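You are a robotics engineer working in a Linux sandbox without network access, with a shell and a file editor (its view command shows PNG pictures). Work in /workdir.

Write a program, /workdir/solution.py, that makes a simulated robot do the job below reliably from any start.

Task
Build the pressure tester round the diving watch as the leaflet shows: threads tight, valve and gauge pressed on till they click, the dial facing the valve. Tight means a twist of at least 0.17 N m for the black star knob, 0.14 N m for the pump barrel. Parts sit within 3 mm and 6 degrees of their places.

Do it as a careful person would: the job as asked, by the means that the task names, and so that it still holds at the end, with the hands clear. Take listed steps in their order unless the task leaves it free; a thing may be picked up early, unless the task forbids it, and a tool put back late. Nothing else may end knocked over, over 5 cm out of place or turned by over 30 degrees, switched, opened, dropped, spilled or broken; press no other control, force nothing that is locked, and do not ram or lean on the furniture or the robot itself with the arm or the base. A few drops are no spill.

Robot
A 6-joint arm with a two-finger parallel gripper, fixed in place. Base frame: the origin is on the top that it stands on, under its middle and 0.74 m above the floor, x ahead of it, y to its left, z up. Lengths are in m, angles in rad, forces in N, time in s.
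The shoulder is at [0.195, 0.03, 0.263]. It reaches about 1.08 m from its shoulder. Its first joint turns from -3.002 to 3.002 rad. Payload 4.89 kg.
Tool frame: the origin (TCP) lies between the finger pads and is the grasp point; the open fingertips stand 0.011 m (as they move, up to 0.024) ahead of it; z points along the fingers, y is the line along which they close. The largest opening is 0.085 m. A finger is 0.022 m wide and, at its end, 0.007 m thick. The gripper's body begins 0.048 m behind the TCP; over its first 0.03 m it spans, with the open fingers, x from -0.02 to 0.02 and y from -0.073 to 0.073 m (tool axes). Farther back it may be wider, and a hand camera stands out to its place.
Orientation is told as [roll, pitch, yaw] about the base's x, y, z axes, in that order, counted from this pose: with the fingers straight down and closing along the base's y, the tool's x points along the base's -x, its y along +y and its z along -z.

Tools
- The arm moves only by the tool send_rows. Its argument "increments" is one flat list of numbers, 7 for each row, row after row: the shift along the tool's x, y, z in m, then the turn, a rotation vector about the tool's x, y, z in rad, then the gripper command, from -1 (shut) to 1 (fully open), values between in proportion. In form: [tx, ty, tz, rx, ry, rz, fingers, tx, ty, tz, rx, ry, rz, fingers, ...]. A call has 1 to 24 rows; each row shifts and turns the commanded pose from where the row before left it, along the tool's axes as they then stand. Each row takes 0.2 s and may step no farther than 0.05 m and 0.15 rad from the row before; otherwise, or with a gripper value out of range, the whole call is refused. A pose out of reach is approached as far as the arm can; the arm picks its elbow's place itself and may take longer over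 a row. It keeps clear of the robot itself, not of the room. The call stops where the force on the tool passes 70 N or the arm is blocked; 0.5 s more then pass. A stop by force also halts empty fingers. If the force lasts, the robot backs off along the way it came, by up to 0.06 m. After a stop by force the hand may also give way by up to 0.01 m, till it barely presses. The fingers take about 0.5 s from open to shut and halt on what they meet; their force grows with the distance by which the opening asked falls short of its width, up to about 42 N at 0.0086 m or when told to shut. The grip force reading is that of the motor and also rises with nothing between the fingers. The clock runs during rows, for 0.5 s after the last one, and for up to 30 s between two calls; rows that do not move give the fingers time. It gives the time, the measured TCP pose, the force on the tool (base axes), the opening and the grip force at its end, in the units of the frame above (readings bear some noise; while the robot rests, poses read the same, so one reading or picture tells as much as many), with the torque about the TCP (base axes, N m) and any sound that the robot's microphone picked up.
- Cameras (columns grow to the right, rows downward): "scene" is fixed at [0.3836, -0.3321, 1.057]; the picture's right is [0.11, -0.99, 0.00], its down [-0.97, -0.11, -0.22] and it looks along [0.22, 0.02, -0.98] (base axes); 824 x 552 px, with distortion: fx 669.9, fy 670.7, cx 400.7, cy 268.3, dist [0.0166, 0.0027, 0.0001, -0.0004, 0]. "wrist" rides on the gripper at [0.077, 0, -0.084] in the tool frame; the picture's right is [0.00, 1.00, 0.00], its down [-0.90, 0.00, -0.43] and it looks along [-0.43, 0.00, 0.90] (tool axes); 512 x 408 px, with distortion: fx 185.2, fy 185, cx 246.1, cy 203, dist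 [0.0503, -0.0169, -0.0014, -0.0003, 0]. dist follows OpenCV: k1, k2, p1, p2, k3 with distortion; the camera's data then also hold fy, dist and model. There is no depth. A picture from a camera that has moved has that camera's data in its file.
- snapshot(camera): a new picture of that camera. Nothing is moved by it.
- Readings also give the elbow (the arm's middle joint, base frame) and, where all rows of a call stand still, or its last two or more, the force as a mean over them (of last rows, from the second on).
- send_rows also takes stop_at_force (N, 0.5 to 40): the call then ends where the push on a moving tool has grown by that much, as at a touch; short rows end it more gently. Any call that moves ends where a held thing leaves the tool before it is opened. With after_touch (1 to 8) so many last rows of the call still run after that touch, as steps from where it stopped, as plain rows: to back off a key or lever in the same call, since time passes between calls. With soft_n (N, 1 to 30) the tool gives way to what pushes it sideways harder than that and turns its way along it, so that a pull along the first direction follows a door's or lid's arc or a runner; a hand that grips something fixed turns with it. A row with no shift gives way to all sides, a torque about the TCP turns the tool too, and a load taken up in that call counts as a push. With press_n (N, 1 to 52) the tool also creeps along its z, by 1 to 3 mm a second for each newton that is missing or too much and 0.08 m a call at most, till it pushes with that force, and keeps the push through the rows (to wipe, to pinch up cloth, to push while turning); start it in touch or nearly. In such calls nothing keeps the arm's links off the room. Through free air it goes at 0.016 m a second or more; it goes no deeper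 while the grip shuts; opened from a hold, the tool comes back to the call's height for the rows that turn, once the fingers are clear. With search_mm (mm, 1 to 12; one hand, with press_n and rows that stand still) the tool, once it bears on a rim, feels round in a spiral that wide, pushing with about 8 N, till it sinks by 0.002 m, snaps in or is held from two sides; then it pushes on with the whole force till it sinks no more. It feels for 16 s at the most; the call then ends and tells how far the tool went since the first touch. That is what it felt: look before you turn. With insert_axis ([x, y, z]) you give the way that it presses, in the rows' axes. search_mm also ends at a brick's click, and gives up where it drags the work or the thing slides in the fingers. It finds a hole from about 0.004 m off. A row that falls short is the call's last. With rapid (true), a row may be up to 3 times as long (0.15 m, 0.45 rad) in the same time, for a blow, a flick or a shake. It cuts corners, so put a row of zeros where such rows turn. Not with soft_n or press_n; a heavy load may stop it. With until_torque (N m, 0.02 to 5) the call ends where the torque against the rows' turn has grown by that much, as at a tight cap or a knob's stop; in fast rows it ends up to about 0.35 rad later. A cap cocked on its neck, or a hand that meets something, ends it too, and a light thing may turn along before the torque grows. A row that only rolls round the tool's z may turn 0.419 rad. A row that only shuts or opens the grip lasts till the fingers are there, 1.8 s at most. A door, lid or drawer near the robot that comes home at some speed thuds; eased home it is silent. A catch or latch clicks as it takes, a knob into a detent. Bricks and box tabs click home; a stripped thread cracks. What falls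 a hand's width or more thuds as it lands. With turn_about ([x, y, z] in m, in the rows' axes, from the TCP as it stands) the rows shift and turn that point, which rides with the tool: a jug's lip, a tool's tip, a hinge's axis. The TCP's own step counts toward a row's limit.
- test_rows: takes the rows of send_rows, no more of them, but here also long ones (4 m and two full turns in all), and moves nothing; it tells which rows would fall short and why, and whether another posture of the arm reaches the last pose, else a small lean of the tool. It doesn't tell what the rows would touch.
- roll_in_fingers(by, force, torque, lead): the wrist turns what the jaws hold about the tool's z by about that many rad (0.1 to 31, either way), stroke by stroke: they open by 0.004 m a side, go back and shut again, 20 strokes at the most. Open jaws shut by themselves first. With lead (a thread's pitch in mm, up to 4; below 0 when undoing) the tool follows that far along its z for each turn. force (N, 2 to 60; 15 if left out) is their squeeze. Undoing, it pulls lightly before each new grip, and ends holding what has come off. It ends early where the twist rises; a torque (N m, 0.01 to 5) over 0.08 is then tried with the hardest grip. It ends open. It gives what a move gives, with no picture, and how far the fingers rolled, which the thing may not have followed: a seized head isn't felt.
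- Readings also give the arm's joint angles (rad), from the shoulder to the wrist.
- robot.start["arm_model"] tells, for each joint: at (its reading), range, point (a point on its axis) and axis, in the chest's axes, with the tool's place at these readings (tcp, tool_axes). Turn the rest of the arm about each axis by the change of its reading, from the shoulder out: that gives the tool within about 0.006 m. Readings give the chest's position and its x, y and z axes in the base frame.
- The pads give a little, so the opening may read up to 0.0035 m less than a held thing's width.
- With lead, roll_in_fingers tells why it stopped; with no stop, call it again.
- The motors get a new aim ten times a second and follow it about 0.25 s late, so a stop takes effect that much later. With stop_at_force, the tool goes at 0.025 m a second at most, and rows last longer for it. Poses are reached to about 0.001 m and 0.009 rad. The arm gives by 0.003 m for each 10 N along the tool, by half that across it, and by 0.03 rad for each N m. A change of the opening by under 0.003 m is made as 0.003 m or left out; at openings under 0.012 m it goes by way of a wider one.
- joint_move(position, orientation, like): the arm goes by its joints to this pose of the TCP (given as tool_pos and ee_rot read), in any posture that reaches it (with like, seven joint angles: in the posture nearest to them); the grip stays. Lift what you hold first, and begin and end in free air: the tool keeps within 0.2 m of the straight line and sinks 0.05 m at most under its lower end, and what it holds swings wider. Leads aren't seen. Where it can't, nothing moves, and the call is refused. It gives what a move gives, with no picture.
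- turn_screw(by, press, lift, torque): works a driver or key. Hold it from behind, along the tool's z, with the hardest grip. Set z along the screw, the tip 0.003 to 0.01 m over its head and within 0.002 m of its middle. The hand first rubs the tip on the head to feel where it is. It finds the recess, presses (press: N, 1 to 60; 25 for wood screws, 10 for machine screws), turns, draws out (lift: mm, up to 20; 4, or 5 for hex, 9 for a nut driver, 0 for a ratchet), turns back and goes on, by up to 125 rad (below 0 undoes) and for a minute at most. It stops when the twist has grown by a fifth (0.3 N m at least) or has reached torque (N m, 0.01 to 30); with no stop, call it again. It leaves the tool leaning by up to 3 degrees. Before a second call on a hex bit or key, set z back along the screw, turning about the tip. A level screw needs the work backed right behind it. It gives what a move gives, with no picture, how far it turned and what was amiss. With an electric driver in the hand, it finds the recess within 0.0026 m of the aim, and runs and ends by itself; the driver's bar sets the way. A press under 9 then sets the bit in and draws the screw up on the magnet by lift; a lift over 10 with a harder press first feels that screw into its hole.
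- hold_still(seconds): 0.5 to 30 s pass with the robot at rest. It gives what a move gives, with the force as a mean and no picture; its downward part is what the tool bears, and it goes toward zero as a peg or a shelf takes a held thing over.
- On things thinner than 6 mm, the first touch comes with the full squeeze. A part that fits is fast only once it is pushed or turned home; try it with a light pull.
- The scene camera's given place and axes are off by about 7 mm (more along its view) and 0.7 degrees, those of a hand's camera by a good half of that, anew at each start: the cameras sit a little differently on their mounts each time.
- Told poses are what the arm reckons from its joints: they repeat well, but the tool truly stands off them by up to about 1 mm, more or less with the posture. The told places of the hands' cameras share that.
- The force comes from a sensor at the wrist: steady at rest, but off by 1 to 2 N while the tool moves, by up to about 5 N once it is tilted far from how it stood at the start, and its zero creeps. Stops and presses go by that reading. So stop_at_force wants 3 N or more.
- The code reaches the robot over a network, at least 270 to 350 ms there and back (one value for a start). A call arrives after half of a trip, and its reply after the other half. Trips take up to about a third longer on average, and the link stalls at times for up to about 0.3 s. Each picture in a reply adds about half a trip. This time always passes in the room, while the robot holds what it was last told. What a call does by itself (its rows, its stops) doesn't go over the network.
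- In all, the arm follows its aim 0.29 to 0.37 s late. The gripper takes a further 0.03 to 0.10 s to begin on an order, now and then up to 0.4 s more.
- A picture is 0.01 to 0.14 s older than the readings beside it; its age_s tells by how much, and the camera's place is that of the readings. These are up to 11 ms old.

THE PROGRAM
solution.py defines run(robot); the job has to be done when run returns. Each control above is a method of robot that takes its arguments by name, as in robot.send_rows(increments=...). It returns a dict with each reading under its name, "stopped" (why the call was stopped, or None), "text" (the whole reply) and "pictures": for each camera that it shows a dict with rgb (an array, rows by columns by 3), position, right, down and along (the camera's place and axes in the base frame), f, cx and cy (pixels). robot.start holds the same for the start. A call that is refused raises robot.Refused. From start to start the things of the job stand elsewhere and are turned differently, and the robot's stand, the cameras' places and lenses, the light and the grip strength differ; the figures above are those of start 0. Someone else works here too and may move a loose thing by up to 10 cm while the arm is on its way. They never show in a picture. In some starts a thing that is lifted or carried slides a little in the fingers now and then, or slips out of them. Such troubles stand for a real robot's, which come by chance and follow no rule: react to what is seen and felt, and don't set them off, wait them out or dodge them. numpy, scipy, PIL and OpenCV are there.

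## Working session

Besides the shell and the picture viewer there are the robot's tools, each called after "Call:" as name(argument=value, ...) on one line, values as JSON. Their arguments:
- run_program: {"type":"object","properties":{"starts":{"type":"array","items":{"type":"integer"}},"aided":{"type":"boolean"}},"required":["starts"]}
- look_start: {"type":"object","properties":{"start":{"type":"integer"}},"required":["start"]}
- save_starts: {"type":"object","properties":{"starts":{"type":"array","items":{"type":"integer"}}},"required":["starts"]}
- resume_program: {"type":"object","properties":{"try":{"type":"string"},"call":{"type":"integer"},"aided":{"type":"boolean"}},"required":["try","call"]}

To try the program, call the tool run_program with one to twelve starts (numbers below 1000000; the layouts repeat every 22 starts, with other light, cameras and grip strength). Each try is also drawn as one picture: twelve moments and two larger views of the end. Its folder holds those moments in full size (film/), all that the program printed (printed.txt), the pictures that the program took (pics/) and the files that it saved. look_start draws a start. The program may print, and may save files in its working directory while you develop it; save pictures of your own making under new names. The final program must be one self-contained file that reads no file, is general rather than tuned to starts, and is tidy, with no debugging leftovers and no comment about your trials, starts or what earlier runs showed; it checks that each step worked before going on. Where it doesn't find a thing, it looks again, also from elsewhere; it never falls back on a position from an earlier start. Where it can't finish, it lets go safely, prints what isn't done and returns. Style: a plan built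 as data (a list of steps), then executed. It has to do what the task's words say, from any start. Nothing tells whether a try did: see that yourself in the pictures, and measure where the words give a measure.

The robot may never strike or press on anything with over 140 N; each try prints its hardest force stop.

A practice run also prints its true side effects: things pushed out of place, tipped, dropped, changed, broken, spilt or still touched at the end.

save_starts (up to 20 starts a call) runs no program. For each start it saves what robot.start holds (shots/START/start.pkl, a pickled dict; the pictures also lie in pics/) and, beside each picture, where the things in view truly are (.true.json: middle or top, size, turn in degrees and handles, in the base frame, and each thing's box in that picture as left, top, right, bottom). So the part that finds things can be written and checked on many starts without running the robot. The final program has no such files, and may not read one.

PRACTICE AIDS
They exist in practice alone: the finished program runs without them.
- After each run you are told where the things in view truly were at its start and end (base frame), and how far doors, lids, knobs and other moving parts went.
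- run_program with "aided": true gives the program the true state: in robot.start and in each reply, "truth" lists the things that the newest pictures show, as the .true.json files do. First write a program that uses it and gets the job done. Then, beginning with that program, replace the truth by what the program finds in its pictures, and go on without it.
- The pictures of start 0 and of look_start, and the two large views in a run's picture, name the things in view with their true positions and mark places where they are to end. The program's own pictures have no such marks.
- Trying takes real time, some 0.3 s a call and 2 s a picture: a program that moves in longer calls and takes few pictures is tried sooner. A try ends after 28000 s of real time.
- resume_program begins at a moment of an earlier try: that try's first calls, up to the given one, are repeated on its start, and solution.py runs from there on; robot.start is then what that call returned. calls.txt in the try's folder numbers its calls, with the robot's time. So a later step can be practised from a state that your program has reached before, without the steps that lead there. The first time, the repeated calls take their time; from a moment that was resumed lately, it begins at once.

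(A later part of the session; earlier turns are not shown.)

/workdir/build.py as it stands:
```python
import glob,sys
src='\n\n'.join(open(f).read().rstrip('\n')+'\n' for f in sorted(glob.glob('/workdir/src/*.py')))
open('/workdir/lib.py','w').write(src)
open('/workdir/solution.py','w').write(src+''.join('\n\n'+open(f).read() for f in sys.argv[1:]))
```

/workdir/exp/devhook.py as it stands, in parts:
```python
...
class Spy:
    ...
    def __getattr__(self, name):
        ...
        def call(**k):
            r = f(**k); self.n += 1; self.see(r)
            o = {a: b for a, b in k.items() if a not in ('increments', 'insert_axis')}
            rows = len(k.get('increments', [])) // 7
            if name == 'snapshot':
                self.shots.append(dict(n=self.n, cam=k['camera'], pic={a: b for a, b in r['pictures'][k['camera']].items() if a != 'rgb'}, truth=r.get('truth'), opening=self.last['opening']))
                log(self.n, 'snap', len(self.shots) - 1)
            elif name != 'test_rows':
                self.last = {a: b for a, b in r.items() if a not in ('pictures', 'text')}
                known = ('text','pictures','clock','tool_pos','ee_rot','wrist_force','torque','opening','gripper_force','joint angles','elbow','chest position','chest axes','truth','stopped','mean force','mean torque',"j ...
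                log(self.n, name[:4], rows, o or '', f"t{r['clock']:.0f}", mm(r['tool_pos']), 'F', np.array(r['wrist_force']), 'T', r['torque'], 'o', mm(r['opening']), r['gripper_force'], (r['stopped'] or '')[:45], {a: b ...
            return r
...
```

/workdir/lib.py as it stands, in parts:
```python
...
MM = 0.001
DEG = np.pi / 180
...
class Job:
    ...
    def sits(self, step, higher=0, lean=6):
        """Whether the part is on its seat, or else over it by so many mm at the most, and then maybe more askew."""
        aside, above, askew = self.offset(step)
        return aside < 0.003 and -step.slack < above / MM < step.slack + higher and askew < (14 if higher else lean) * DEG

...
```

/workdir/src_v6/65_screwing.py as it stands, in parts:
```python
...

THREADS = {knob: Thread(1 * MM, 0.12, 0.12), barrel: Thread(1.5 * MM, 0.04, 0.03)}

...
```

```bash
cd /workdir && sed -i "s/'mean torque',/'mean torque','stops so far',/; s/(r\['stopped'\] or '')\[:45\]/(r['stopped'] or '')[:45 + 200 * ('passe' in (r['stopped'] or ''))]/" exp/devhook.py; grep -n -B3 -A1 "tool passe" runs/023_start57/log.txt | cut -c1-190; grep "^136 " runs/029_start148/calls.txt | cut -c1-300; for d in runs/029_*; do echo "== $d"; awk '/===== 1 /{f=1} /===== 2 /{f=0} f' $d/log.txt | grep -E "^(inserted|pushed|inspected)" | sed -E 's/pushed 14 \[ *[-0-9.]+ +[-0-9.]+ +([0-9.]+) *\] \[ *[-0-9.]+ +[-0-9.]+ +([-0-9.]+) *\] 0/p\1:\2/; s/err.*true/true/; s/yaw [-0-9]+//' | tr '\n' ' ' | cut -c1-330; echo; done
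```

```text
1093-785 send 2  t1546 [ 213.9 -548.9  197.5] F [0.3 0.1 0.6] T [-0.04, 0.03, 0.02] o 0.0 34.1  
1094-786 send 3 {'stop_at_force': 5} t1548 [ 213.  -547.9  181.1] F [0.2 0.  1. ] T [-0.02, 0.04, 0.02] o 0.0 34.0  
1095-787 send 16 {'stop_at_force': 5} t1550 [ 213.1 -548.6  177.4] F [0.1 0.2 1.4] T [-0.04, 0.01, 0.02] o 0.0 34.3 stopped in row 8: the force on the tool chang 
1096:788 send 6 {'press_n': 40} t1552 [ 213.1 -548.7  172.3] F [ 0.4 -0.4  1.8] T [0.06, 0.02, 0.0] o 0.0 34.1 stopped in row 4: the force on the tool passe {'heard': 'snap', 'stops so far':
1097-789 send 3  t1553 [ 213.2 -547.9  206.9] F [0.7 0.3 1.6] T [-0.07, 0.09, -0.01] o 0.0 34.3  {'stops so far': '1, the hardest at 70 N'}
136 301.2 s send_rows
== runs/029_start134
inserted 12.1 [-0.2 -0.1  0.7] inspected 0.45 [0.3 3.9] 7.3 true 8  z 0.029 p52.:4.2 p51.6:9.4 p51.3:12.7 inspected 0.43 [0.3 4.7] 6.5 true 7  z 0.029 p49.:4.5 p48.7:9.7 p48.5:12.2 p48.3:14.3 inspected 0.64 [0.3 0.9] 6.1 true 0  z 0.025 p48.5:8.8 p48.3:13.2 inspected 0.63 [0.3 0.6] 5.1 true 0  z 0.025 

== runs/029_start135
inserted 12.7 [0.  0.2 0.6] inspected 0.41 [0.5 4.1] 7.9 true 10  z 0.03 p52.4:2.3 p50.3:7.1 p50.:11.6 p50.:11.7 p50.:14.7 inspected 0.54 [ 0.2 -0.5] 2.2 true 0  z 0.025 

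== runs/029_start139
inserted 13.4 [ 0.  -1.3  0.4] inspected 0.63 [0.7 1.3] 1.8 true 0  z 0.025 

== runs/029_start142
inserted 18.2 [ 0.7 -2.1 -1.4] inspected 0.31 [0.7 4. ] 6.0 true 10  z 0.03 p49.:0.5 p47.9:4.6 p47.5:13.1 inspected 0.4 [ 0.7 -1.1] 2.3 true 0  z 0.025 

== runs/029_start144
inserted 13.8 [-0.9  0.8  0.9] inspected 0.68 [0.6 0.1] 3.7 true 0  z 0.025 

== runs/029_start146
inserted 12.3 [0.1 0.3 0.4] inspected 0.48 [0.4 3.6] 7.4 true 6  z 0.029 p47.1:11.4 p47.1:13.2 inspected 0.6 [ 0.6 -1.5] 3.4 true 0  z 0.025 

== runs/029_start147
inserted 15.0 [ 0.2  0.5 -0.3] inspected 0.36 [0.5 4.8] 8.5 true 10  z 0.03 p53.1:1.3 p50.9:6.8 p50.:11.3 p49.9:12.1 p49.9:14. inspected 0.52 [ 0.2 -1. ] 1.0 true 0  z 0.025 

== runs/029_start148
inserted 11.6 [-0.4  0.   0.8] inspected 0.44 [0.3 5.4] 8.0 true 9  z 0.03 p52.6:2.5 p52.2:10.6 p52.1:13.2 inspected 0.47 [0.1 5. ] 7.3 true 7  z 0.029 p52.8:4.9 p52.3:10. p52.1:12.7 inspected 0.42 [0.3 5.1] 5.8 true 8  z 0.029 p54.3:8.3 p51.:4.4 p49.3:0.2 p48.6:8.8 p48.6:11.7 p48.4:13.3 inspected 0.65 [ 0.3 -0.3] 2.7 true 0  z 

== runs/029_start149
inserted 11.3 [0.3 0.  0.6] inspected 0.57 [0.6 0.4] 3.7 true 0  z 0.025 

== runs/029_start150
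inserted 13.6 [ 0.5 -0.6  1.2] inspected 0.77 [ 0.2 -0.6] 1.3 true 0  z 0.025 
```

```bash
cd /workdir && cat src/30_parts.py | cut -c1-200; awk '/===== 3 /{f=1} /===== 4 /{f=0} f' runs/029_start135/log.txt | grep -v -E "^[0-9]+ (snap|send)|^> " | cut -c1-170; grep -n -B3 -A3 "SHIFTED tester base" runs/029_start146/log.txt | cut -c1-150
```

```text
# ---------------------------------------------------------------- the things' shapes
# A part's z is the axis along which it goes on, and its origin is the middle of its lower end.

ROD_CIRCLE, ROD_ANGLES = 46, np.array([90, 210, 330]) * DEG
PLATE_TOP, STUD_X, VALVE_Y = 22, 98.1, -25.7

BASE = union([block(BLUE, (-64, 124.5), (-61.3, 56.5), (1, 22)),
              tube(METAL, 25.1, 22, 31, bore=4.2), tube(BLACK, 4.2, 22, 22.5),
              tube(METAL, 11.8, 22, 25.4, x=STUD_X), tube(METAL, 5, 25.4, 33.4, x=STUD_X),
              copies(tube(STEEL, 2.7, 22, 133, x=ROD_CIRCLE) + tube(METAL, 4.8, 22, 25.6, x=ROD_CIRCLE), ROD_ANGLES)])
RING = tube(BLACK, 30, 1.5, 3.5, bore=25.2)
STAND = union([tube(BLACK, 4, 0, 9), tube(BLACK, 8.6, 9, 12), tube(BLACK, 6, 12, 33), tube(BLACK, 18, 33, 38.3)])
WATCH = union([tube(METAL, 14.2, 0, 3.5), tube(METAL, 16.7, 3.5, 10), tube(BLACK, 16.7, 10, 12.8, bore=13.9),
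               tube(DIAL, 13.9, 10, 12.5), block(METAL, (-1.8, 1.8), (-20, -16.5), (4.7, 8.3)),
               copies(union([block(METAL, (13, 20), (8.5, 10.7), (3.5, 8)), block(METAL, (13, 20), (-10.7, -8.5), (3.5, 8)),
                             block(METAL, (18.3, 19.7), (-8.5, 8.5), (4, 5.4))]), (0, np.pi))])
CYLINDER = tube(GLASS, 29.5, 0, 79.5, bore=26.5) + tube(RIM, 29.5, 79.5, 80, bore=26.5)
LIP_SEAL = tube(ORANGE, 24.3, 0, 5.8, bore=19.9) + tube(ORANGE, 29.9, 5.8, 12, bore=19.9)
LID = union([tube(METAL, 34, 0, 9), tube(METAL, 11.9, 9, 25), tube(BRASS, 3.5, 25, 34),
             tube(BRASS, 5.4, 9, 12, y=VALVE_Y), tube(BRASS, 2.9, 12, 19.5, y=VALVE_Y),
             copies(block(METAL, (28, ROD_CIRCLE - 3), (-10.1, 10.1), (0, 9))
                    + tube(METAL, 10.1, 0, 9, bore=2.9, x=ROD_CIRCLE), ROD_ANGLES)])
KNOB = union([tube(BRASS, 7, 0, 6, bore=2.8), tube(BLACK, 10.8, 6, 16.2, bore=3),
              copies(tube(BLACK, 4.2, 6, 16.2, x=8.3), round_about(6))])
VALVE = tube(BRASS, 5.7, 0, 14) + tube(RED, 6.6, 14, 24.5)
GAUGE = tube(BRASS, 7.8, 0, 21, bore=4.5) + union([tube(BLACK, 24.8, -9, 7.5), tube(METAL, 24.8, 7.5, 9.5, bore=22),
                                                   tube(WHITE, 22, 7.5, 9)]).at(shift(43.9 * MM * Z) @ turn(X, np.pi / 2))
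BARREL = union([tube(BRASS, 11.7, 0, 13, bore=5), tube(BRASS, 10.9, 13, 77.7, bore=8.5), tube(BRASS, 12.7, 77.7, 92, bore=8.5)])
PLUNGER = union([tube(WHITE, 7.5, 0, 12.5), tube(WHITE, 6, 12.5, 17), tube(STEEL, 2.9, 17, 62.7), tube(BLACK, 6.9, 62.7, 68),
                 tube(BLACK, 9.1, 68, 75.8), tube(RED, 13.9, 75.8, 87), tube(RED, 11.4, 87, 90)])

SEAL_BOARD = union([block(WOOD, (-96, 96), (-139.7, 139.7), (0, 8)), tube(WOOD, 18, 8, 15, bore=15, x=-53.5, y=-5.5),
                    tube(WOOD, 8.2, 8, 19, bore=4.5, x=41.5, y=-11.3)]
                   + [block(WOOD, (-96, -18), (y - 3, y + 3), (8, 16)) for y in (-82.8, -107)])
PUMP_BOARD = union([block(WOOD, (-96, 96), (-139.7, 139.7), (0, 8)), tube(WOOD, 17, 8, 17.5, x=-12.2, y=-80),
                    tube(WOOD, 11, 8, 44, bore=8.5, x=46.5, y=96.5)]
                   + [tube(WOOD, 3.2, 8, 17, x=x, y=y) for x, y in ((-55, 25), (-55.5, 103), (58, 10))])
KNOB_BOARD = block(WOOD, (-90, 90), (-29.7, 29.7), (0, 8))
GEAR_BOARD = block(WOOD, (-88, 88), (-139, 139), (0, 8))
GEARS = union([block(BRASS, (18, 84), (-130, 130), (8, 62))]
              + [tube(BRASS, radius, 8, 45, x=-47, y=y) + tube(BRASS, 8, 45, 62, x=-47, y=y)
                 for y, radius in ((-98, 32), (-18, 23), (48, 18), (102, 17))])
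LEAFLET = block(WHITE, (-211, 211), (0, 303), (-4, 0)).at(turn(X, 60 * DEG))
LEAFLET_FOOT = (block(WHITE, (-210, 210), (3, 96), (-1, 0)) + block(BLUE, (67, 174), (14, 82), (0, 0.4))).at(turn(X, 60 * DEG))


def tilts(direction, *degrees):
    """A direction, and others all round it at the given angles."""
    rings = [turn(Z, round_about(int(round(np.sin(angle * DEG) * 24)))) @ turn(Y, angle * DEG) for angle in degrees]
    return np.concatenate([swing(Z, direction) @ ring for ring in [np.eye(4)[None]] + rings])[:, :3, 2]


ANY_WAY_UP = turn(Y, np.arange(0, 181, 15) * DEG)[:, :3, 2]
UPRIGHT = Z[None]


@dataclass(eq=False)
class Kind:
    """A sort of thing: its shape, which of its directions may point up, and the heights on which it may rest."""
    name: str
    solid: Solid
    ups: np.ndarray
    folds: int = 0
    floors: tuple = (0, 8, PLATE_TOP)
    turns: int = 24
    grain: float = 4 * MM
    faintness: float = 0

    @cached_property
    def tumbled(self):
        """The same sort of thing, lying any way up."""
        if self.folds == 1:
            return replace(self, ups=np.vstack([tilts(Z, 16, 32, 50, 70, 90), tilts(-Z, 16, 32, 50, 70)]))
        return replace(self, ups=ANY_WAY_UP[:7] if self in (ring, cylinder) else ANY_WAY_UP)


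base = Kind("tester base", BASE, UPRIGHT, 1, (0,), 48, 8 * MM)
leaflet = Kind("leaflet", LEAFLET_FOOT, UPRIGHT, 1, (0,), 90, 12 * MM)
seal_board = Kind("seal board", SEAL_BOARD, UPRIGHT, 1, (0,), 72, 8 * MM)
pump_board = Kind("pump board", PUMP_BOARD, UPRIGHT, 1, (0,), 72, 8 * MM)
knob_board = Kind("knob board", KNOB_BOARD, UPRIGHT, 1, (0,), 72, 8 * MM)
gear_board = Kind("gear board", GEAR_BOARD, UPRIGHT, 1, (0,), 72, 8 * MM)
ring = Kind("black seal ring", RING, ANY_WAY_UP[:3], floors=(0, 8, 16, PLATE_TOP, 24))
stand = Kind("watch stand", STAND, ANY_WAY_UP)
watch = Kind("diving watch", WATCH, np.vstack([tilts(Z, 16, 32), tilts(-Z, 20)]), 1)
cylinder = Kind("clear cylinder", CYLINDER, ANY_WAY_UP[[0, 1, 5, 6]], faintness=0.1)
lip_seal = Kind("orange lip seal", LIP_SEAL, ANY_WAY_UP[[0, 1, 2, 10, 11, 12]])
lid = Kind("chamber lid", LID, tilts(Z, 14), 1, turns=36)
knob = Kind("black star knob", KNOB, ANY_WAY_UP, 6)
valve = Kind("red bleed valve", VALVE, ANY_WAY_UP)
gauge = Kind("pressure gauge", GAUGE, np.vstack([tilts(Y, 16), tilts(-Y, 16), tilts(Z, 16), [X, -X]]), 1)
barrel = Kind("pump barrel", BARREL, ANY_WAY_UP[[0, 5, 6, 7, 12]], turns=36)
plunger = Kind("pump plunger", PLUNGER, ANY_WAY_UP[[0, 5, 6, 7, 12]], turns=36, faintness=0.06)

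# Once in place, the ring is mirrored in the boss, and of the cylinder only the rim stands out against the base.
LOOKS_IN_PLACE = {ring: replace(ring, solid=tube(BLACK, 30, 1.5, 3.5)),
                  cylinder: replace(cylinder, solid=tube(RIM, 29.5, 79.5, 80), faintness=0.25)}
===== 3 lay the watch on the stand call 148 t 305.5
located watch 0.68 [ 307.5 -228.3    6.5] err [-0.5  0.7 -0.5] tilt 2.1 true 0
TAKE lean -15 hold 0 at [-0.  -2.6 28.9] cost 2.01 open 47.0 56.0 tilts [14, 15] to [ 245.  -557.7   60.3] tilt 0
reached 0.59 [ 0.2  0.3 -0.2] [ 0.1  0.3 -0.2]
PRINT lay the watch on the stand: the diving watch is stuck
inspected 0.63 [ 0.2 -0.6] 0.5 err [ 0.1  0.8 -1. ] tilt 0.5 true 0 yaw 89 z 0.044
located watch 0.69 [ 308.1 -227.8    6.4] err [-0.9  1.2 -0.6] tilt 1.7 true 0
TAKE lean 15 hold 0 at [-0.  -2.6 28.9] cost 2.20 open 47.0 56.0 tilts [15, 15] to [ 245.  -558.    60.3] tilt 0
reached 0.69 [ 0.4  1.1 -0.2] [-0.   0.2 -0.2]
in hand [1.8 0.2 0.6] [-0.1 -1.9  0.6] [0.53 0.61] err [0.8 2.4 0. ] tilt 3.4 true 1
in hand [1.8 0.3 0.6] [-0.1 -1.9  0.6] [0.43 0.47] err [-0.   0.5  0.6] tilt 0.3 true 3
host seen 0.72 [0.  0.  0.6] [-0.2  0.1  0. ] [ 244.7 -558.2] -88.5
in hand [1.8 0.3 0.6] [-0.1 -1.9  0.6] [0.46 0.46] err [-0.8  0.5  1. ] tilt 0.5 true 3
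host seen 0.64 [ 0.   0.  -0.1] [-0.3  0.1  0. ] [ 244.8 -558. ] -88.5
inserted 1.1 [0.1 0.2 0.8]
inspected 0.39 [ 0.3 -1.3] 2.8 err [ 0.1  1.6 -1.6] tilt 2.5 true 0 yaw 179 z 0.067
583-401 send 2  t828 [ 214.8 -411.7  162.9] F [-0.9  0.3 -0.3] T [-0.02, -0.15, -0.01] o 24.8 40.6  
584-402 send 17 {'stop_at_force': 5} t830 [ 215.4 -411.5  160.9] F [-0.5  0.  -0.1] T [0.02, -0.07, -0.01] o 24.8 41.7 stopped in row 6: the force on 
585-  SHIFTED chamber lid 7 tilt 0 -> 0 z 0.13
586:  SHIFTED tester base 8 tilt 0 -> 0 z 0.067
587-  SHIFTED black seal ring 7 tilt 0 -> 0 z 0.025
588-  SHIFTED orange lip seal 7 tilt 0 -> 0 z 0.107
589-  SHIFTED diving watch 8 tilt 0 -> 0 z 0.067
--
596-lowered 5 6.5
597-inserted 6.5 [ 0.5 -1.   0.7]
598-  SHIFTED chamber lid 11 tilt 0 -> 0 z 0.13
599:  SHIFTED tester base 10 tilt 0 -> 0 z 0.067
600-  SHIFTED black seal ring 10 tilt 0 -> 0 z 0.025
601-  SHIFTED orange lip seal 11 tilt 0 -> 0 z 0.107
602-  SHIFTED diving watch 11 tilt 0 -> 0 z 0.067
```

```bash
cd /workdir && grep -h -o "'heard': '[a-z ,]*'" runs/029_*/log.txt runs/023_*/log.txt | sort | uniq -c; grep -h "^TURNS" runs/029_*/log.txt | sed -E 's/ err.*//' | awk '{m=0; for(i=2;i<=NF;i++) if($i !~ /\[/ && $i+0>m) m=$i+0; printf "%d ", m}'; echo
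cat > exp/p74.py <<'E'
from exp.sub import sub
sub('70', '''    slack: float = 3
''', '''    slack: float = 3
    lean: float = 6
''')
sub('70', 'def sits(self, step, higher=0, lean=6):', 'def sits(self, step, higher=0, more_lean=0):')
sub('70', '''return aside < 0.003 and -step.slack < above / MM < step.slack + higher and askew < (14 if higher else lean) * DEG''',
 '''lean = 14 if higher else step.lean + more_lean
        return aside < 0.003 and -step.slack < above / MM < step.slack + higher and askew < lean * DEG''')
sub('70', 'self.sits(step, lean=10)', 'self.sits(step, more_lean=4)')
sub('70', 'entry=16, stops_at=14),', 'entry=16, stops_at=14, slack=2.5, lean=8),')
E
python3 -m exp.p74; echo "DROP={None:0.22}" > exp/e8.py; python3 build.py exp/devhook.py exp/e8.py; grep -h "^inspected" <(for d in runs/029_* runs/023_* runs/020_*; do awk '/===== 1 /{f=1} /===== 2 /{f=0} f' $d/log.txt; done) | sed -E 's/inspected ([0-9.]+) \[ *([-0-9.]+) +([-0-9.]+) *\] ([0-9.]+).*true ([0-9]+).* z ([0-9.]+)/\6 \5 \3 \4/' | sort | awk '{printf "%s/%s:%s,%s  ", $1,$2,$3,$4}'
```

```text
     38 'heard': 'snap'
      6 'heard': 'thud'
4 4 3 13 11 28 49 30 28 5 23 5 5 3 15 12 29 46 25 31 4 24 4 3 6 12 13 31 37 30 33 5 22 6 4 4 12 11 27 35 30 35 4 23 7 4 5 15 12 30 38 47 28 5 20 4 5 3 12 15 24 36 25 34 8 22 5 6 5 18 11 27 53 28 26 4 21 8 6 3 12 10 28 39 27 30 3 21 4 4 5 14 12 32 36 36 29 4 22 2 5 6 16 13 32 48 30 30 2 23 
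0.025/0:-0.,4.4  0.025/0:-0.,5.6  0.025/0:-0.1,0.4  0.025/0:-0.1,1.4  0.025/0:-0.2,2.5  0.025/0:-0.2,4.3  0.025/0:-0.2,4.8  0.025/0:-0.3,0.7  0.025/0:-0.3,2.7  0.025/0:-0.4,1.6  0.025/0:-0.5,2.2  0.025/0:-0.5,3.8  0.025/0:-0.6,1.3  0.025/0:-0.6,1.7  0.025/0:-1.,0.6  0.025/0:-1.,1.0  0.025/0:-1.1,2.3  0.025/0:-1.2,1.5  0.025/0:-1.2,1.5  0.025/0:-1.3,1.1  0.025/0:-1.5,3.4  0.025/0:0.1,3.7  0.025/0:0.1,3.7  0.025/0:0.2,5.4  0.025/0:0.4,2.9  0.025/0:0.4,3.7  0.025/0:0.5,3.0  0.025/0:0.5,4.5  0.025/0:0.6,5.1  0.025/0:0.8,3.0  0.025/0:0.9,6.1  0.025/0:1.3,1.8  0.025/0:1.5,3.7  0.025/0:1.5,4.0  0.028/5:2.8,4.3  0.029/5:3.3,5.6  0.029/6:3.6,7.4  0.029/6:4.2,7.3  0.029/7:4.7,6.2  0.029/7:4.7,6.5  0.029/7:4.8,4.0  0.029/7:5.,7.3  0.029/8:3.9,7.3  0.029/8:4.6,7.4  0.029/8:5.1,5.7  0.029/8:5.1,5.8  0.029/8:5.5,4.9  0.03/10:4.,6.0  0.03/10:4.1,7.9  0.03/10:4.2,7.3  0.03/10:4.6,9.0  0.03/10:4.8,8.5  0.03/10:5.2,7.8  0.03/10:5.4,9.7  0.03/10:5.7,8.4  0.03/11:6.5,11.8  0.03/9:3.7,8.2  0.03/9:5.1,5.9  0.03/9:5.1,8.8  0.03/9:5.4,8.0  0.03/9:5.5,8.1  
```

```bash
cd /workdir && for s in 139 146 147 144; do grep -h "^TURNS" runs/029_start$s/log.txt | sed -E 's/ err.*//' | sed -n '4,9p' | cut -c1-200; echo; done
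```

```text
TURNS  2 2 [2.8] 3 [2.0] 1 [2.8] 3 [2.2] 4 [0.5!] -8 12
TURNS  2 4 [2.8] 4 [2.0] 5 5 5 7 6 9 5 6 7 4 7 7 8 5 7 7 9 9 13 10 9 11
TURNS  2 2 [2.8] 2 [2.0] 2 [1.4!] -6 4 4 9 10 14 11 16 18 14 13 13 14 16 16 22 19 20 23 31
TURNS  37
TURNS  2 2 [1.2!] -8 11 9 15 17 15 19 21 23 30
TURNS  19 17 31 33

TURNS  4 4 [2.8] 4 [2.0] -1 [2.8] 3 [2.2] 6 12 11
TURNS  4 6 4 3 5 3 3 [2.8] 2 [0.6!] -4 8 6 5 8 7 8 6 10 5 7 7 6 5 8 6 9 8 15
TURNS  3 3 [2.8] 0 [2.0] 0 [1.5!] -3 6 8 13 10 12 9 12 16 14 18 14 21 14 23 24
TURNS  12 36 36
TURNS  2 5 [1.4!] -5 10 14 16 25 25
TURNS  14 12 18 13 19 28 34

TURNS  1 1 [2.8] 2 [2.0] 0 [2.8] 3 [2.2] 6 5 6 8 10 18
TURNS  4 4 [2.8] 5 [2.0] 5 [0.3!] -10 10 7 8 5 7 4 9 7 8 11
TURNS  1 1 [2.8] 2 [2.0] -0 [1.5!] -7 6 5 7 8 10 11 11 11 11 15 13 12 15 14 15 17 21 21 27 25
TURNS  53
TURNS  4 2 [1.3!] -7 7 10 12 15 17 16 24 28
TURNS  22 17 24 26

TURNS  1 1 [2.8] 4 [2.0] -0 [2.8] 4 [2.2] 8 12 15
TURNS  5 4 [2.8] 5 [2.0] 6 7 5 5 6 8 7 5 5 -1 7 7 8 9 12 9 10 10
TURNS  2 1 [2.8] 1 [2.0] -1 [2.0!] -6 8 11 7 11 16 8 15 15 16 18 20 17 24 30
TURNS  12 38
TURNS  0 0 [0.7!] -5 6 7 12 14 11 14 23 19 47
TURNS  18 23 28
```

```bash
cd /workdir && sed -i 's/knob: Thread(1 \* MM, 0.12, 0.12)/knob: Thread(1 * MM, 0.12, 0.08)/' src/65_screwing.py && python3 build.py exp/devhook.py exp/e8.py && grep -n "THREADS =" solution.py
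```

```text
2043:THREADS = {knob: Thread(1 * MM, 0.12, 0.08), barrel: Thread(1.5 * MM, 0.04, 0.03)}
```

Call:
run_program(starts=[132,133,136,137,138,140,141,151,152,153], aided=true)

```text
start 132: the program ran to its end; ended at 1323 s after 600 calls; force stops 0; side effects: none; picture: runs/030_start132/film.png
truly, at the start (base frame, m): tester base middle [0.546, -0.339, 0.067], turned 45.0 degrees; black seal ring middle [0.303, -0.106, 0.019], turned -40.0 degrees; watch stand middle [0.613, 0.009, 0.02], turned 136.0 degrees; diving watch middle [0.48, 0.058, 0.013], turned 119.0 degrees; clear cylinder middle [0.314, -0.003, 0.045], turned -163.0 degrees; orange lip seal middle [0.427, -0.162, 0.014], turned 136.0 degrees; chamber lid middle [0.702, -0.534, 0.021], turned 82.0 degrees; pump plunger middle [0.757, -0.131, 0.045], turned -133.0 degrees; black star knob middle [0.728, -0.092, 0.008], turned 130.0 degrees; black star knob middle [0.63, -0.222, 0.008], turned -35.0 degrees; black star knob middle [0.494, -0.247, 0.008], turned -135.0 degrees; pressure gauge middle [0.761, -0.296, 0.018], turned -129.0 degrees; red bleed valve middle [0.833, -0.298, 0.015], turned 51.0 degrees; pump barrel middle [0.795, -0.487, 0.021], turned -31.0 degrees; seal board middle [0.405, -0.068, 0.01], turned -40.0 degrees
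truly, at the end (base frame, m): tester base middle [0.546, -0.339, 0.067], turned 45.0 degrees; black seal ring middle [0.524, -0.359, 0.025], turned -126.0 degrees; watch stand middle [0.524, -0.358, 0.044], turned -14.0 degrees; diving watch middle [0.525, -0.36, 0.067], turned -132.0 degrees; clear cylinder middle [0.524, -0.359, 0.067], turned 73.0 degrees; orange lip seal middle [0.531, -0.239, 0.019], turned 49.0 degrees; chamber lid middle [0.702, -0.534, 0.021], turned 82.0 degrees; pump plunger middle [0.757, -0.131, 0.045], turned -133.0 degrees; black star knob middle [0.728, -0.092, 0.008], turned 130.0 degrees; black star knob middle [0.63, -0.222, 0.008], turned -35.0 degrees; black star knob middle [0.505, -0.278, 0.008], turned -135.0 degrees; pump barrel middle [0.795, -0.487, 0.021], turned -31.0 degrees; knob board middle [0.672, -0.148, 0.004], turned -45.0 degrees; pump board middle [0.785, -0.391, 0.022], turned -40.0 degrees; seal board middle [0.402, -0.072, 0.01], turned -39.0 degrees; pressure tester leaflet middle [0.83, 0.003, 0.133], turned -45.0 degrees
lay the black ring round the boss: dropped for practice
lay the black ring round the boss: the black seal ring is stuck
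lay the black ring round the boss: the fingers did not shut on the black seal ring as they should
set the lip seal into the cylinder: dropped for practice
set the lip seal into the cylinder: the fingers did not shut on the orange lip seal as they should
set the lip seal into the cylinder: the fingers did not shut on the orange lip seal as they should
set the lip seal into the cylinder: the fingers did not shut on the orange lip seal as they should
set the lip seal into the cylinder: the fingers did not shut on the orange lip seal as they should
set the lip seal into the cylinder: the fingers did not shut on the orange lip seal as they should
set the lip seal into the cylinder: the fingers did not shut on the orange lip seal as they should
set the lip seal into the cylinder: the fingers did not shut on the orange lip seal as they should

start 133: the program ran to its end; ended at 2709 s after 1211 calls; force stops 0; side effects: none; picture: runs/030_start133/film.png
truly, at the start (base frame, m): tester base middle [0.237, -0.58, 0.067], turned -90.0 degrees; black seal ring middle [0.21, -0.301, 0.019], turned -90.0 degrees; watch stand middle [0.325, -0.383, 0.028], turned 115.0 degrees; diving watch middle [0.301, -0.215, 0.007], turned -76.0 degrees; clear cylinder middle [0.456, -0.315, 0.046], turned 140.0 degrees; orange lip seal middle [0.356, -0.573, 0.014], turned 26.0 degrees; chamber lid middle [0.225, -0.862, 0.025], turned 72.0 degrees; pump plunger middle [0.476, -0.914, 0.045], turned 141.0 degrees; black star knob middle [0.45, -0.535, 0.008], turned 27.0 degrees; black star knob middle [0.453, -0.622, 0.008], turned 60.0 degrees; black star knob middle [0.111, -0.606, 0.008], turned -80.0 degrees; pressure gauge middle [0.155, -0.757,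 0.016], turned 170.0 degrees; red bleed valve middle [0.477, -0.846, 0.007], turned 160.0 degrees; pump barrel middle [0.263, -0.76, 0.021], turned 59.0 degrees
truly, at the end (base frame, m): tester base middle [0.255, -0.597, 0.069], turned -106.0 degrees; black seal ring middle [0.267, -0.57, 0.027], turned -18.0 degrees; clear cylinder middle [0.265, -0.569, 0.07], turned 66.0 degrees; chamber lid middle [0.272, -0.571, 0.133], turned -106.0 degrees; pump plunger middle [0.476, -0.914, 0.045], turned 141.0 degrees; black star knob middle [0.45, -0.535, 0.008], turned 27.0 degrees; black star knob middle [0.111, -0.499, 0.008], turned 35.0 degrees; black star knob middle [0.306, -0.581, 0.135], turned 87.0 degrees; pressure gauge middle [0.155, -0.757, 0.016], turned 170.0 degrees; red bleed valve middle [0.477, -0.846, 0.007], turned 160.0 degrees; pump barrel middle [0.263, -0.76, 0.021], turned 59.0 degrees; seal board middle [0.305, -0.356, 0.01], turned -90.0 degrees; knob board middle [0.37, -0.58, 0.004], turned -90.0 degrees; pump board middle [0.305, -0.804, 0.022], turned -90.0 degrees
set the lip seal into the cylinder: dropped for practice
set the lip seal into the cylinder: the part slipped out of the fingers
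run knob 1 down its rod: dropped for practice
run knob 1 down its rod: the black star knob does not go in
run knob 1 down its rod: the black star knob does not go in
run knob 1 down its rod: the black star knob does not go in
run knob 1 down its rod: the part slipped out of the fingers
run knob 1 down its rod: the black star knob does not go in
run knob 1 down its rod: the black star knob is not on its thread
run knob 2 down its rod: the tester is not where it was
run knob 2 down its rod: the tester is not where it was
run knob 2 down its rod: the tester is not where it was
run knob 2 down its rod: the tester is not where it was
run knob 2 down its rod: the tester is not where it was
run knob 2 down its rod: the tester is not where it was
run knob 2 down its rod: the tester is not where it was
run knob 2 down its rod: the tester is not where it was

start 136: the program ran to its end; ended at 2508 s after 1230 calls; force stops 0; side effects: none; picture: runs/030_start136/film.png
truly, at the start (base frame, m): tester base middle [0.243, 0.578, 0.067], turned 45.0 degrees; black seal ring middle [0.095, 0.315, 0.019], turned 58.0 degrees; watch stand middle [-0.065, 0.346, 0.012], turned -25.0 degrees; diving watch middle [0.108, 0.6, 0.015], turned -91.0 degrees; clear cylinder middle [0.039, 0.506, 0.048], turned -89.0 degrees; orange lip seal middle [0.37, 0.515, 0.006], turned -130.0 degrees; chamber lid middle [0.311, 0.831, 0.025], turned -65.0 degrees; pump plunger middle [0.324, 0.973, 0.045], turned -154.0 degrees; black star knob middle [0.323, 0.417, 0.008], turned -44.0 degrees; black star knob middle [0.155, 0.672, 0.016], turned 130.0 degrees; black star knob middle [0.061, 0.693, 0.008], turned -39.0 degrees; pressure gauge middle [0.419, 0.614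, 0.01], turned -164.0 degrees; red bleed valve middle [0.153, 0.778, 0.007], turned -69.0 degrees; pump barrel middle [0.546, 0.6, 0.013], turned -74.0 degrees; seal board middle [0.045, 0.412, 0.01], turned 58.0 degrees; wiring chart middle [-0.455, 0.179, 0.133], turned 45.0 degrees
truly, at the end (base frame, m): tester base middle [0.242, 0.577, 0.067], turned 45.0 degrees; black seal ring middle [0.219, 0.557, 0.024], turned 131.0 degrees; watch stand middle [0.219, 0.558, 0.044], turned -22.0 degrees; diving watch middle [0.22, 0.557, 0.067], turned -137.0 degrees; clear cylinder middle [0.219, 0.558, 0.067], turned -179.0 degrees; chamber lid middle [0.212, 0.566, 0.13], turned 45.0 degrees; pump plunger middle [0.289, 0.626, 0.092], turned -170.0 degrees; black star knob middle [0.187, 0.59, 0.129], turned 59.0 degrees; black star knob middle [0.264, 0.569, 0.129], turned -11.0 degrees; pressure gauge middle [0.22, 0.558, 0.171], turned 46.0 degrees; red bleed valve middle [0.238, 0.54, 0.136], turned -116.0 degrees; pump barrel middle [0.289, 0.627, 0.071], turned 3.0 degrees; pump board middle [0.336, 0.79, 0.022], turned 44.0 degrees; knob board middle [0.128, 0.658, 0.004], turned 46.0 degrees; pressure tester leaflet middle [0.001, 0.827, 0.133], turned 45.0 degrees; fourth wheel middle [0.502, 0.909, 0.029], turned 45.0 degrees
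set the stand into the boss: the part slipped out of the fingers
set the stand into the boss: dropped for practice
lower the lid over the rods: dropped for practice
press the gauge on, its dial facing the valve: dropped for practice
screw the pump barrel onto its stud: the part slipped out of the fingers

start 137: the program ran to its end; ended at 1493 s after 675 calls; force stops 0; side effects: none; picture: runs/030_start137/film.png
truly, at the start (base frame, m): tester base middle [0.237, -0.48, 0.067], turned -90.0 degrees; black seal ring middle [0.226, -0.152, 0.019], turned -92.0 degrees; watch stand middle [0.437, -0.285, 0.028], turned -14.0 degrees; diving watch middle [0.354, -0.32, 0.011], turned 24.0 degrees; clear cylinder middle [0.438, -0.167, 0.048], turned 46.0 degrees; orange lip seal middle [0.086, -0.314, 0.006], turned 38.0 degrees; chamber lid middle [0.316, -0.743, 0.029], turned -5.0 degrees; pump plunger middle [0.406, -0.676, 0.053], turned -11.0 degrees; black star knob middle [0.045, -0.538, 0.008], turned 83.0 degrees; black star knob middle [0.132, -0.577, 0.008], turned 57.0 degrees; black star knob middle [0.438, -0.586, 0.008], turned 71.0 degrees; pressure gauge middle [0.103, -0.473, 0.01], turned 105.0 degrees; red bleed valve middle [0.331, -0.819, 0.013], turned -53.0 degrees; pump barrel middle [0.343, -0.633, 0.019], turned 36.0 degrees; knob board middle [0.37, -0.48, 0.004], turned -90.0 degrees; seal board middle [0.319, -0.21, 0.01], turned -92.0 degrees
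truly, at the end (base frame, m): tester base middle [0.237, -0.48, 0.067], turned -90.0 degrees; orange lip seal middle [0.141, -0.796, 0.006], turned -10.0 degrees; chamber lid middle [0.316, -0.743, 0.029], turned -5.0 degrees; black star knob middle [0.045, -0.538, 0.008], turned 83.0 degrees; black star knob middle [0.132, -0.577, 0.008], turned 57.0 degrees; pressure gauge middle [0.103, -0.473, 0.01], turned 105.0 degrees; mainspring barrel middle [0.208, -0.898, 0.029], turned -90.0 degrees; fourth wheel middle [0.288, -0.898, 0.029], turned -90.0 degrees; pump board middle [0.31, -0.719, 0.022], turned -89.0 degrees; escape wheel middle [0.352, -0.898, 0.029], turned -90.0 degrees; centre wheel middle [0.208, -0.992, 0.029], turned -90.0 degrees; wheel board middle [0.305, -0.944, 0.011], turned -90.0 degrees; third wheel middle [0.284, -0.992, 0.029], turned -90.0 degrees; ratchet wheel middle [0.412, -0.898, 0.014], turned -90.0 degrees; balance wheel middle [0.352, -0.992, 0.029], turned -90.0 degrees; pallet fork middle [0.41, -0.995, 0.029], turned 35.0 degrees
lay the black ring round the boss: dropped for practice
lay the watch on the stand: the diving watch met something on its way down
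lay the watch on the stand: the diving watch met something on its way down
set the lip seal into the cylinder: dropped for practice
set the lip seal into the cylinder: the fingers did not shut on the orange lip seal as they should
set the lip seal into the cylinder: the fingers did not shut on the orange lip seal as they should
set the lip seal into the cylinder: the fingers did not shut on the orange lip seal as they should
set the lip seal into the cylinder: the fingers did not shut on the orange lip seal as they should
set the lip seal into the cylinder: the fingers did not shut on the orange lip seal as they should
set the lip seal into the cylinder: the fingers did not shut on the orange lip seal as they should
set the lip seal into the cylinder: the fingers did not shut on the orange lip seal as they should

start 138: the program ran to its end; ended at 2690 s after 1248 calls; force stops 0; side effects: none; picture: runs/030_start138/film.png
truly, at the start (base frame, m): tester base middle [0.139, -0.562, 0.067], turned -167.0 degrees; black seal ring middle [0.126, -0.294, 0.019], turned -83.0 degrees; watch stand middle [0.317, -0.279, 0.028], turned -67.0 degrees; diving watch middle [0.326, -0.497, 0.009], turned -168.0 degrees; clear cylinder middle [0.341, -0.416, 0.048], turned -97.0 degrees; orange lip seal middle [0.146, -0.424, 0.014], turned 31.0 degrees; chamber lid middle [0.285, -0.771, 0.032], turned -85.0 degrees; pump plunger middle [0.294, -0.877, 0.053], turned 156.0 degrees; black star knob middle [0.429, -0.584, 0.008], turned 87.0 degrees; black star knob middle [0.389, -0.516, 0.016], turned 127.0 degrees; black star knob middle [0.291, -0.61, 0.008], turned -81.0 degrees; pressure gauge middle [0.425, -0.682, 0.013], turned -3.0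 degrees; red bleed valve middle [0.472, -0.799, 0.007], turned -33.0 degrees; pump barrel middle [0.156, -0.682, 0.012], turned 90.0 degrees; pump board middle [0.266, -0.796, 0.022], turned -90.0 degrees; mainspring barrel middle [0.208, -0.998, 0.029], turned -90.0 degrees
truly, at the end (base frame, m): tester base middle [0.139, -0.559, 0.067], turned -169.0 degrees; black seal ring middle [0.169, -0.555, 0.024], turned -81.0 degrees; diving watch middle [0.168, -0.553, 0.067], turned 8.0 degrees; clear cylinder middle [0.169, -0.555, 0.067], turned 127.0 degrees; chamber lid middle [0.171, -0.566, 0.13], turned -169.0 degrees; pump plunger middle [0.073, -0.574, 0.092], turned 67.0 degrees; black star knob middle [0.125, -0.54, 0.129], turned 19.0 degrees; black star knob middle [0.204, -0.525, 0.129], turned 115.0 degrees; black star knob middle [0.178, -0.6, 0.129], turned 25.0 degrees; pressure gauge middle [0.169, -0.555, 0.171], turned -167.0 degrees; red bleed valve middle [0.164, -0.53, 0.136], turned 13.0 degrees; pump barrel middle [0.073, -0.574, 0.071], turned 179.0 degrees; seal board middle [0.227, -0.337, 0.01], turned -83.0 degrees; pump board middle [0.266, -0.796, 0.022], turned -90.0 degrees; knob board middle [0.372, -0.58, 0.004], turned -91.0 degrees
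set the cylinder on the black ring: dropped for practice
press the gauge on, its dial facing the valve: dropped for practice
slide the plunger into the barrel: dropped for practice

start 140: the program ran to its end; ended at 2751 s after 1306 calls; force stops 0; side effects: none; picture: runs/030_start140/film.png
truly, at the start (base frame, m): tester base middle [0.536, -0.287, 0.067], turned -159.0 degrees; black seal ring middle [0.294, -0.014, 0.019], turned -70.0 degrees; watch stand middle [0.453, 0.024, 0.028], turned 84.0 degrees; diving watch middle [0.413, 0.089, 0.01], turned -40.0 degrees; clear cylinder middle [0.503, -0.045, 0.048], turned -70.0 degrees; orange lip seal middle [0.406, -0.069, 0.014], turned -147.0 degrees; chamber lid middle [0.761, -0.504, 0.024], turned 46.0 degrees; pump plunger middle [0.651, -0.457, 0.053], turned -31.0 degrees; black star knob middle [0.587, -0.103, 0.011], turned 67.0 degrees; black star knob middle [0.683, -0.093, 0.012], turned 149.0 degrees; black star knob middle [0.662, -0.16, 0.016], turned -86.0 degrees; pressure gauge middle [0.807, -0.335, 0.043], turned 33.0 degrees; red bleed valve middle [0.627, -0.406, 0.015], turned -50.0 degrees; pump barrel middle [0.805, -0.272, 0.019], turned -29.0 degrees; seal board middle [0.402, -0.033, 0.01], turned -70.0 degrees; wiring chart middle [0.179, 0.455, 0.133], turned -45.0 degrees
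truly, at the end (base frame, m): tester base middle [0.534, -0.289, 0.067], turned -159.0 degrees; black seal ring middle [0.563, -0.28, 0.024], turned -117.0 degrees; watch stand middle [0.563, -0.28, 0.044], turned 95.0 degrees; diving watch middle [0.562, -0.279, 0.067], turned 20.0 degrees; clear cylinder middle [0.563, -0.28, 0.067], turned 81.0 degrees; chamber lid middle [0.567, -0.291, 0.13], turned -160.0 degrees; pump plunger middle [0.472, -0.314, 0.092], turned -49.0 degrees; black star knob middle [0.592, -0.245, 0.129], turned -106.0 degrees; black star knob middle [0.518, -0.273, 0.129], turned 57.0 degrees; black star knob middle [0.579, -0.323, 0.129], turned -83.0 degrees; pressure gauge middle [0.563, -0.28, 0.171], turned -159.0 degrees; red bleed valve middle [0.554, -0.256, 0.136], turned -85.0 degrees; pump barrel middle [0.472, -0.315, 0.071], turned 135.0 degrees; pump board middle [0.739, -0.382, 0.022], turned -47.0 degrees; knob board middle [0.675, -0.15, 0.004], turned -35.0 degrees; seal board middle [0.402, -0.033, 0.01], turned -70.0 degrees
lay the black ring round the boss: dropped for practice
press the valve on: the part slipped out of the fingers
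slide the plunger into the barrel: dropped for practice

start 141: the program did not end by itself; ended at 888 s after 364 calls; force stops 0; side effects: pt watch on the floor; picture: runs/030_start141/film.png
truly, at the start (base frame, m): tester base middle [0.782, 0.241, 0.067], turned 0.0 degrees; black seal ring middle [0.501, 0.21, 0.019], turned 0.0 degrees; watch stand middle [0.434, 0.398, 0.02], turned 133.0 degrees; diving watch middle [0.427, 0.251, 0.007], turned -74.0 degrees; clear cylinder middle [0.572, 0.415, 0.048], turned -31.0 degrees; orange lip seal middle [0.654, 0.084, 0.006], turned -180.0 degrees; chamber lid middle [1.065, 0.167, 0.024], turned -85.0 degrees; pump plunger middle [0.923, 0.276, 0.053], turned 21.0 degrees; black star knob middle [0.819, 0.11, 0.008], turned -71.0 degrees; black star knob middle [0.736, 0.435, 0.008], turned 175.0 degrees; black star knob middle [0.688, 0.435, 0.008], turned 97.0 degrees; pressure gauge middle [0.811, 0.046, 0.01], turned 103.0 degrees; red bleed valve middle [0.797, 0.33, 0.011], turned -120.0 degrees; pump barrel middle [1.029, 0.343, 0.021], turned 72.0 degrees; seal board middle [0.556, 0.305, 0.01], turned 0.0 degrees; wiring chart middle [0.005, 0.449, 0.133], turned 0.0 degrees
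truly, at the end (base frame, m): tester base middle [0.779, 0.241, 0.067], turned -1.0 degrees; black seal ring middle [0.75, 0.244, 0.025], turned 94.0 degrees; watch stand middle [0.749, 0.244, 0.044], turned 61.0 degrees; clear cylinder middle [0.572, 0.415, 0.048], turned -31.0 degrees; orange lip seal middle [0.654, 0.084, 0.006], turned -180.0 degrees; chamber lid middle [1.065, 0.167, 0.024], turned -85.0 degrees; pump plunger middle [0.923, 0.276, 0.053], turned 21.0 degrees; black star knob middle [0.819, 0.11, 0.008], turned -71.0 degrees; black star knob middle [0.736, 0.435, 0.008], turned 175.0 degrees; black star knob middle [0.688, 0.435, 0.008], turned 97.0 degrees; pressure gauge middle [0.811, 0.046, 0.01], turned 103.0 degrees; red bleed valve middle [0.797, 0.33, 0.011], turned -120.0 degrees; pump barrel middle [1.029, 0.343, 0.021], turned 72.0 degrees; knob board middle [0.78, 0.37, 0.004], turned 0.0 degrees; seal board middle [0.556, 0.305, 0.01], turned 0.0 degrees; pump board middle [1.018, 0.315, 0.022], turned -3.0 degrees
lay the black ring round the boss: the fingers did not shut on the black seal ring as they should
lay the black ring round the boss: dropped for practice
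lay the black ring round the boss: the black seal ring has been moved
lay the watch on the stand: dropped for practice

start 151: the program ran to its end; ended at 4233 s after 1936 calls; force stops 0; side effects: pt nut2 on the floor; picture: runs/030_start151/film.png
truly, at the start (base frame, m): tester base middle [0.591, -0.251, 0.067], turned -46.0 degrees; black seal ring middle [0.336, -0.021, 0.019], turned -47.0 degrees; watch stand middle [0.497, -0.07, 0.028], turned 166.0 degrees; diving watch middle [0.438, 0.023, 0.016], turned 175.0 degrees; clear cylinder middle [0.386, -0.193, 0.04], turned 46.0 degrees; orange lip seal middle [0.427, -0.306, 0.006], turned 62.0 degrees; chamber lid middle [0.776, -0.472, 0.025], turned 38.0 degrees; pump plunger middle [0.637, -0.145, 0.053], turned -52.0 degrees; black star knob middle [0.629, -0.001, 0.008], turned 95.0 degrees; black star knob middle [0.69, -0.065, 0.008], turned -36.0 degrees; black star knob middle [0.472, -0.372, 0.008], turned 70.0 degrees; pressure gauge middle [0.77, -0.174, 0.01], turned -137.0 degrees; red bleed valve middle [0.532, -0.382, 0.007], turned 28.0 degrees; pump barrel middle [0.846, -0.313, 0.021], turned -96.0 degrees
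truly, at the end (base frame, m): tester base middle [0.591, -0.251, 0.067], turned -46.0 degrees; black seal ring middle [0.571, -0.228, 0.025], turned 46.0 degrees; watch stand middle [0.571, -0.228, 0.044], turned -137.0 degrees; diving watch middle [0.57, -0.229, 0.067], turned 135.0 degrees; clear cylinder middle [0.571, -0.228, 0.067], turned 38.0 degrees; chamber lid middle [0.579, -0.22, 0.13], turned -47.0 degrees; pump plunger middle [0.637, -0.145, 0.053], turned -52.0 degrees; black star knob middle [0.629, -0.001, 0.008], turned 95.0 degrees; black star knob middle [0.69, -0.065, 0.008], turned -36.0 degrees; pressure gauge middle [0.77, -0.174, 0.01], turned -137.0 degrees; red bleed valve middle [0.612, -0.415, 0.007], turned -172.0 degrees; pump barrel middle [0.846, -0.313, 0.021], turned -96.0 degrees; wiring chart middle [0.179, 0.455, 0.133], turned -45.0 degrees; seal board middle [0.443, 0.004, 0.01], turned -47.0 degrees
lay the black ring round the boss: the black seal ring does not sit right
set the stand into the boss: dropped for practice
set the cylinder on the black ring: dropped for practice
run knob 1 down its rod: the black star knob was not found
run knob 1 down its rod: the black star knob was not found
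run knob 1 down its rod: the black star knob was not found
run knob 1 down its rod: the black star knob was not found
run knob 1 down its rod: a pose was out of reach
run knob 1 down its rod: the black star knob was not found
run knob 1 down its rod: no grip on the black star knob was found
run knob 1 down its rod: the black star knob was not found

start 152: the program did not end by itself; ended at 563 s after 262 calls; force stops 0; side effects: none; picture: runs/030_start152/film.png
truly, at the start (base frame, m): tester base middle [0.237, -0.43, 0.067], turned -90.0 degrees; black seal ring middle [0.215, -0.132, 0.019], turned -86.0 degrees; watch stand middle [0.386, -0.23, 0.028], turned 133.0 degrees; diving watch middle [0.434, -0.115, 0.015], turned 25.0 degrees; clear cylinder middle [0.022, -0.298, 0.04], turned -156.0 degrees; orange lip seal middle [0.222, -0.233, 0.014], turned -86.0 degrees; chamber lid middle [0.378, -0.361, 0.025], turned 105.0 degrees; pump plunger middle [0.362, -0.603, 0.053], turned -159.0 degrees; black star knob middle [0.451, -0.514, 0.008], turned -24.0 degrees; black star knob middle [0.106, -0.377, 0.008], turned -179.0 degrees; black star knob middle [0.437, -0.456, 0.008], turned 150.0 degrees; pressure gauge middle [0.091, -0.583, 0.01], turned -139.0 degrees; red bleed valve middle [0.482, -0.692, 0.007], turned -92.0 degrees; pump barrel middle [0.368, -0.658, 0.021], turned -179.0 degrees; knob board middle [0.37, -0.43, 0.004], turned -90.0 degrees; pump board middle [0.305, -0.654, 0.022], turned -90.0 degrees
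truly, at the end (base frame, m): tester base middle [0.237, -0.43, 0.067], turned -90.0 degrees; black seal ring middle [0.239, -0.4, 0.025], turned 48.0 degrees; watch stand middle [0.239, -0.4, 0.044], turned 9.0 degrees; diving watch middle [0.312, -0.379, 0.013], turned 96.0 degrees; clear cylinder middle [0.022, -0.298, 0.04], turned -156.0 degrees; orange lip seal middle [0.222, -0.233, 0.014], turned -86.0 degrees; chamber lid middle [0.378, -0.361, 0.025], turned 105.0 degrees; pump plunger middle [0.362, -0.603, 0.053], turned -159.0 degrees; black star knob middle [0.451, -0.514, 0.008], turned -24.0 degrees; black star knob middle [0.106, -0.377, 0.008], turned -179.0 degrees; black star knob middle [0.437, -0.456, 0.008], turned 150.0 degrees; pressure gauge middle [0.091, -0.583, 0.01], turned -139.0 degrees; red bleed valve middle [0.482, -0.692, 0.007], turned -92.0 degrees; pump barrel middle [0.368, -0.658, 0.021], turned -179.0 degrees; knob board middle [0.37, -0.43, 0.004], turned -90.0 degrees; seal board middle [0.314, -0.18, 0.01], turned -86.0 degrees
set the stand into the boss: dropped for practice
lay the watch on the stand: dropped for practice

start 153: the program did not end by itself; ended at 508 s after 231 calls; force stops 0; side effects: none; picture: runs/030_start153/film.png
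truly, at the start (base frame, m): tester base middle [0.237, -0.48, 0.067], turned -90.0 degrees; black seal ring middle [0.185, -0.143, 0.019], turned -90.0 degrees; watch stand middle [0.312, -0.175, 0.028], turned -105.0 degrees; diving watch middle [0.114, -0.362, 0.007], turned 49.0 degrees; clear cylinder middle [0.203, -0.24, 0.048], turned -4.0 degrees; orange lip seal middle [0.414, -0.158, 0.014], turned 22.0 degrees; chamber lid middle [0.374, -0.791, 0.026], turned 129.0 degrees; pump plunger middle [0.446, -0.469, 0.045], turned -113.0 degrees; black star knob middle [0.43, -0.639, 0.008], turned -35.0 degrees; black star knob middle [0.325, -0.481, 0.008], turned -164.0 degrees; black star knob middle [0.424, -0.372, 0.008], turned 29.0 degrees; pressure gauge middle [0.099, -0.48, 0.01], turned 154.0 degrees; red bleed valve middle [0.312, -0.687, 0.015], turned -166.0 degrees; pump barrel middle [0.392, -0.466, 0.019], turned -130.0 degrees; seal board middle [0.28, -0.199, 0.01], turned -90.0 degrees; pressure tester leaflet middle [0.581, -0.48, 0.133], turned -90.0 degrees
truly, at the end (base frame, m): tester base middle [0.237, -0.48, 0.067], turned -90.0 degrees; black seal ring middle [0.239, -0.45, 0.025], turned -66.0 degrees; watch stand middle [0.239, -0.45, 0.044], turned -61.0 degrees; diving watch middle [0.092, -0.537, 0.007], turned 80.0 degrees; clear cylinder middle [0.203, -0.24, 0.048], turned -4.0 degrees; chamber lid middle [0.374, -0.791, 0.026], turned 129.0 degrees; pump plunger middle [0.446, -0.469, 0.045], turned -113.0 degrees; black star knob middle [0.43, -0.639, 0.008], turned -35.0 degrees; black star knob middle [0.325, -0.481, 0.008], turned -164.0 degrees; black star knob middle [0.424, -0.372, 0.008], turned 29.0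 degrees; pressure gauge middle [0.097, -0.48, 0.01], turned 152.0 degrees; red bleed valve middle [0.312, -0.687, 0.015], turned -166.0 degrees; pump barrel middle [0.392, -0.466, 0.019], turned -130.0 degrees; knob board middle [0.37, -0.48, 0.004], turned -90.0 degrees; seal board middle [0.28, -0.199, 0.01], turned -90.0 degrees; pump board middle [0.223, -0.721, 0.022], turned -79.0 degrees
lay the black ring round the boss: dropped for practice
lay the watch on the stand: dropped for practice
```

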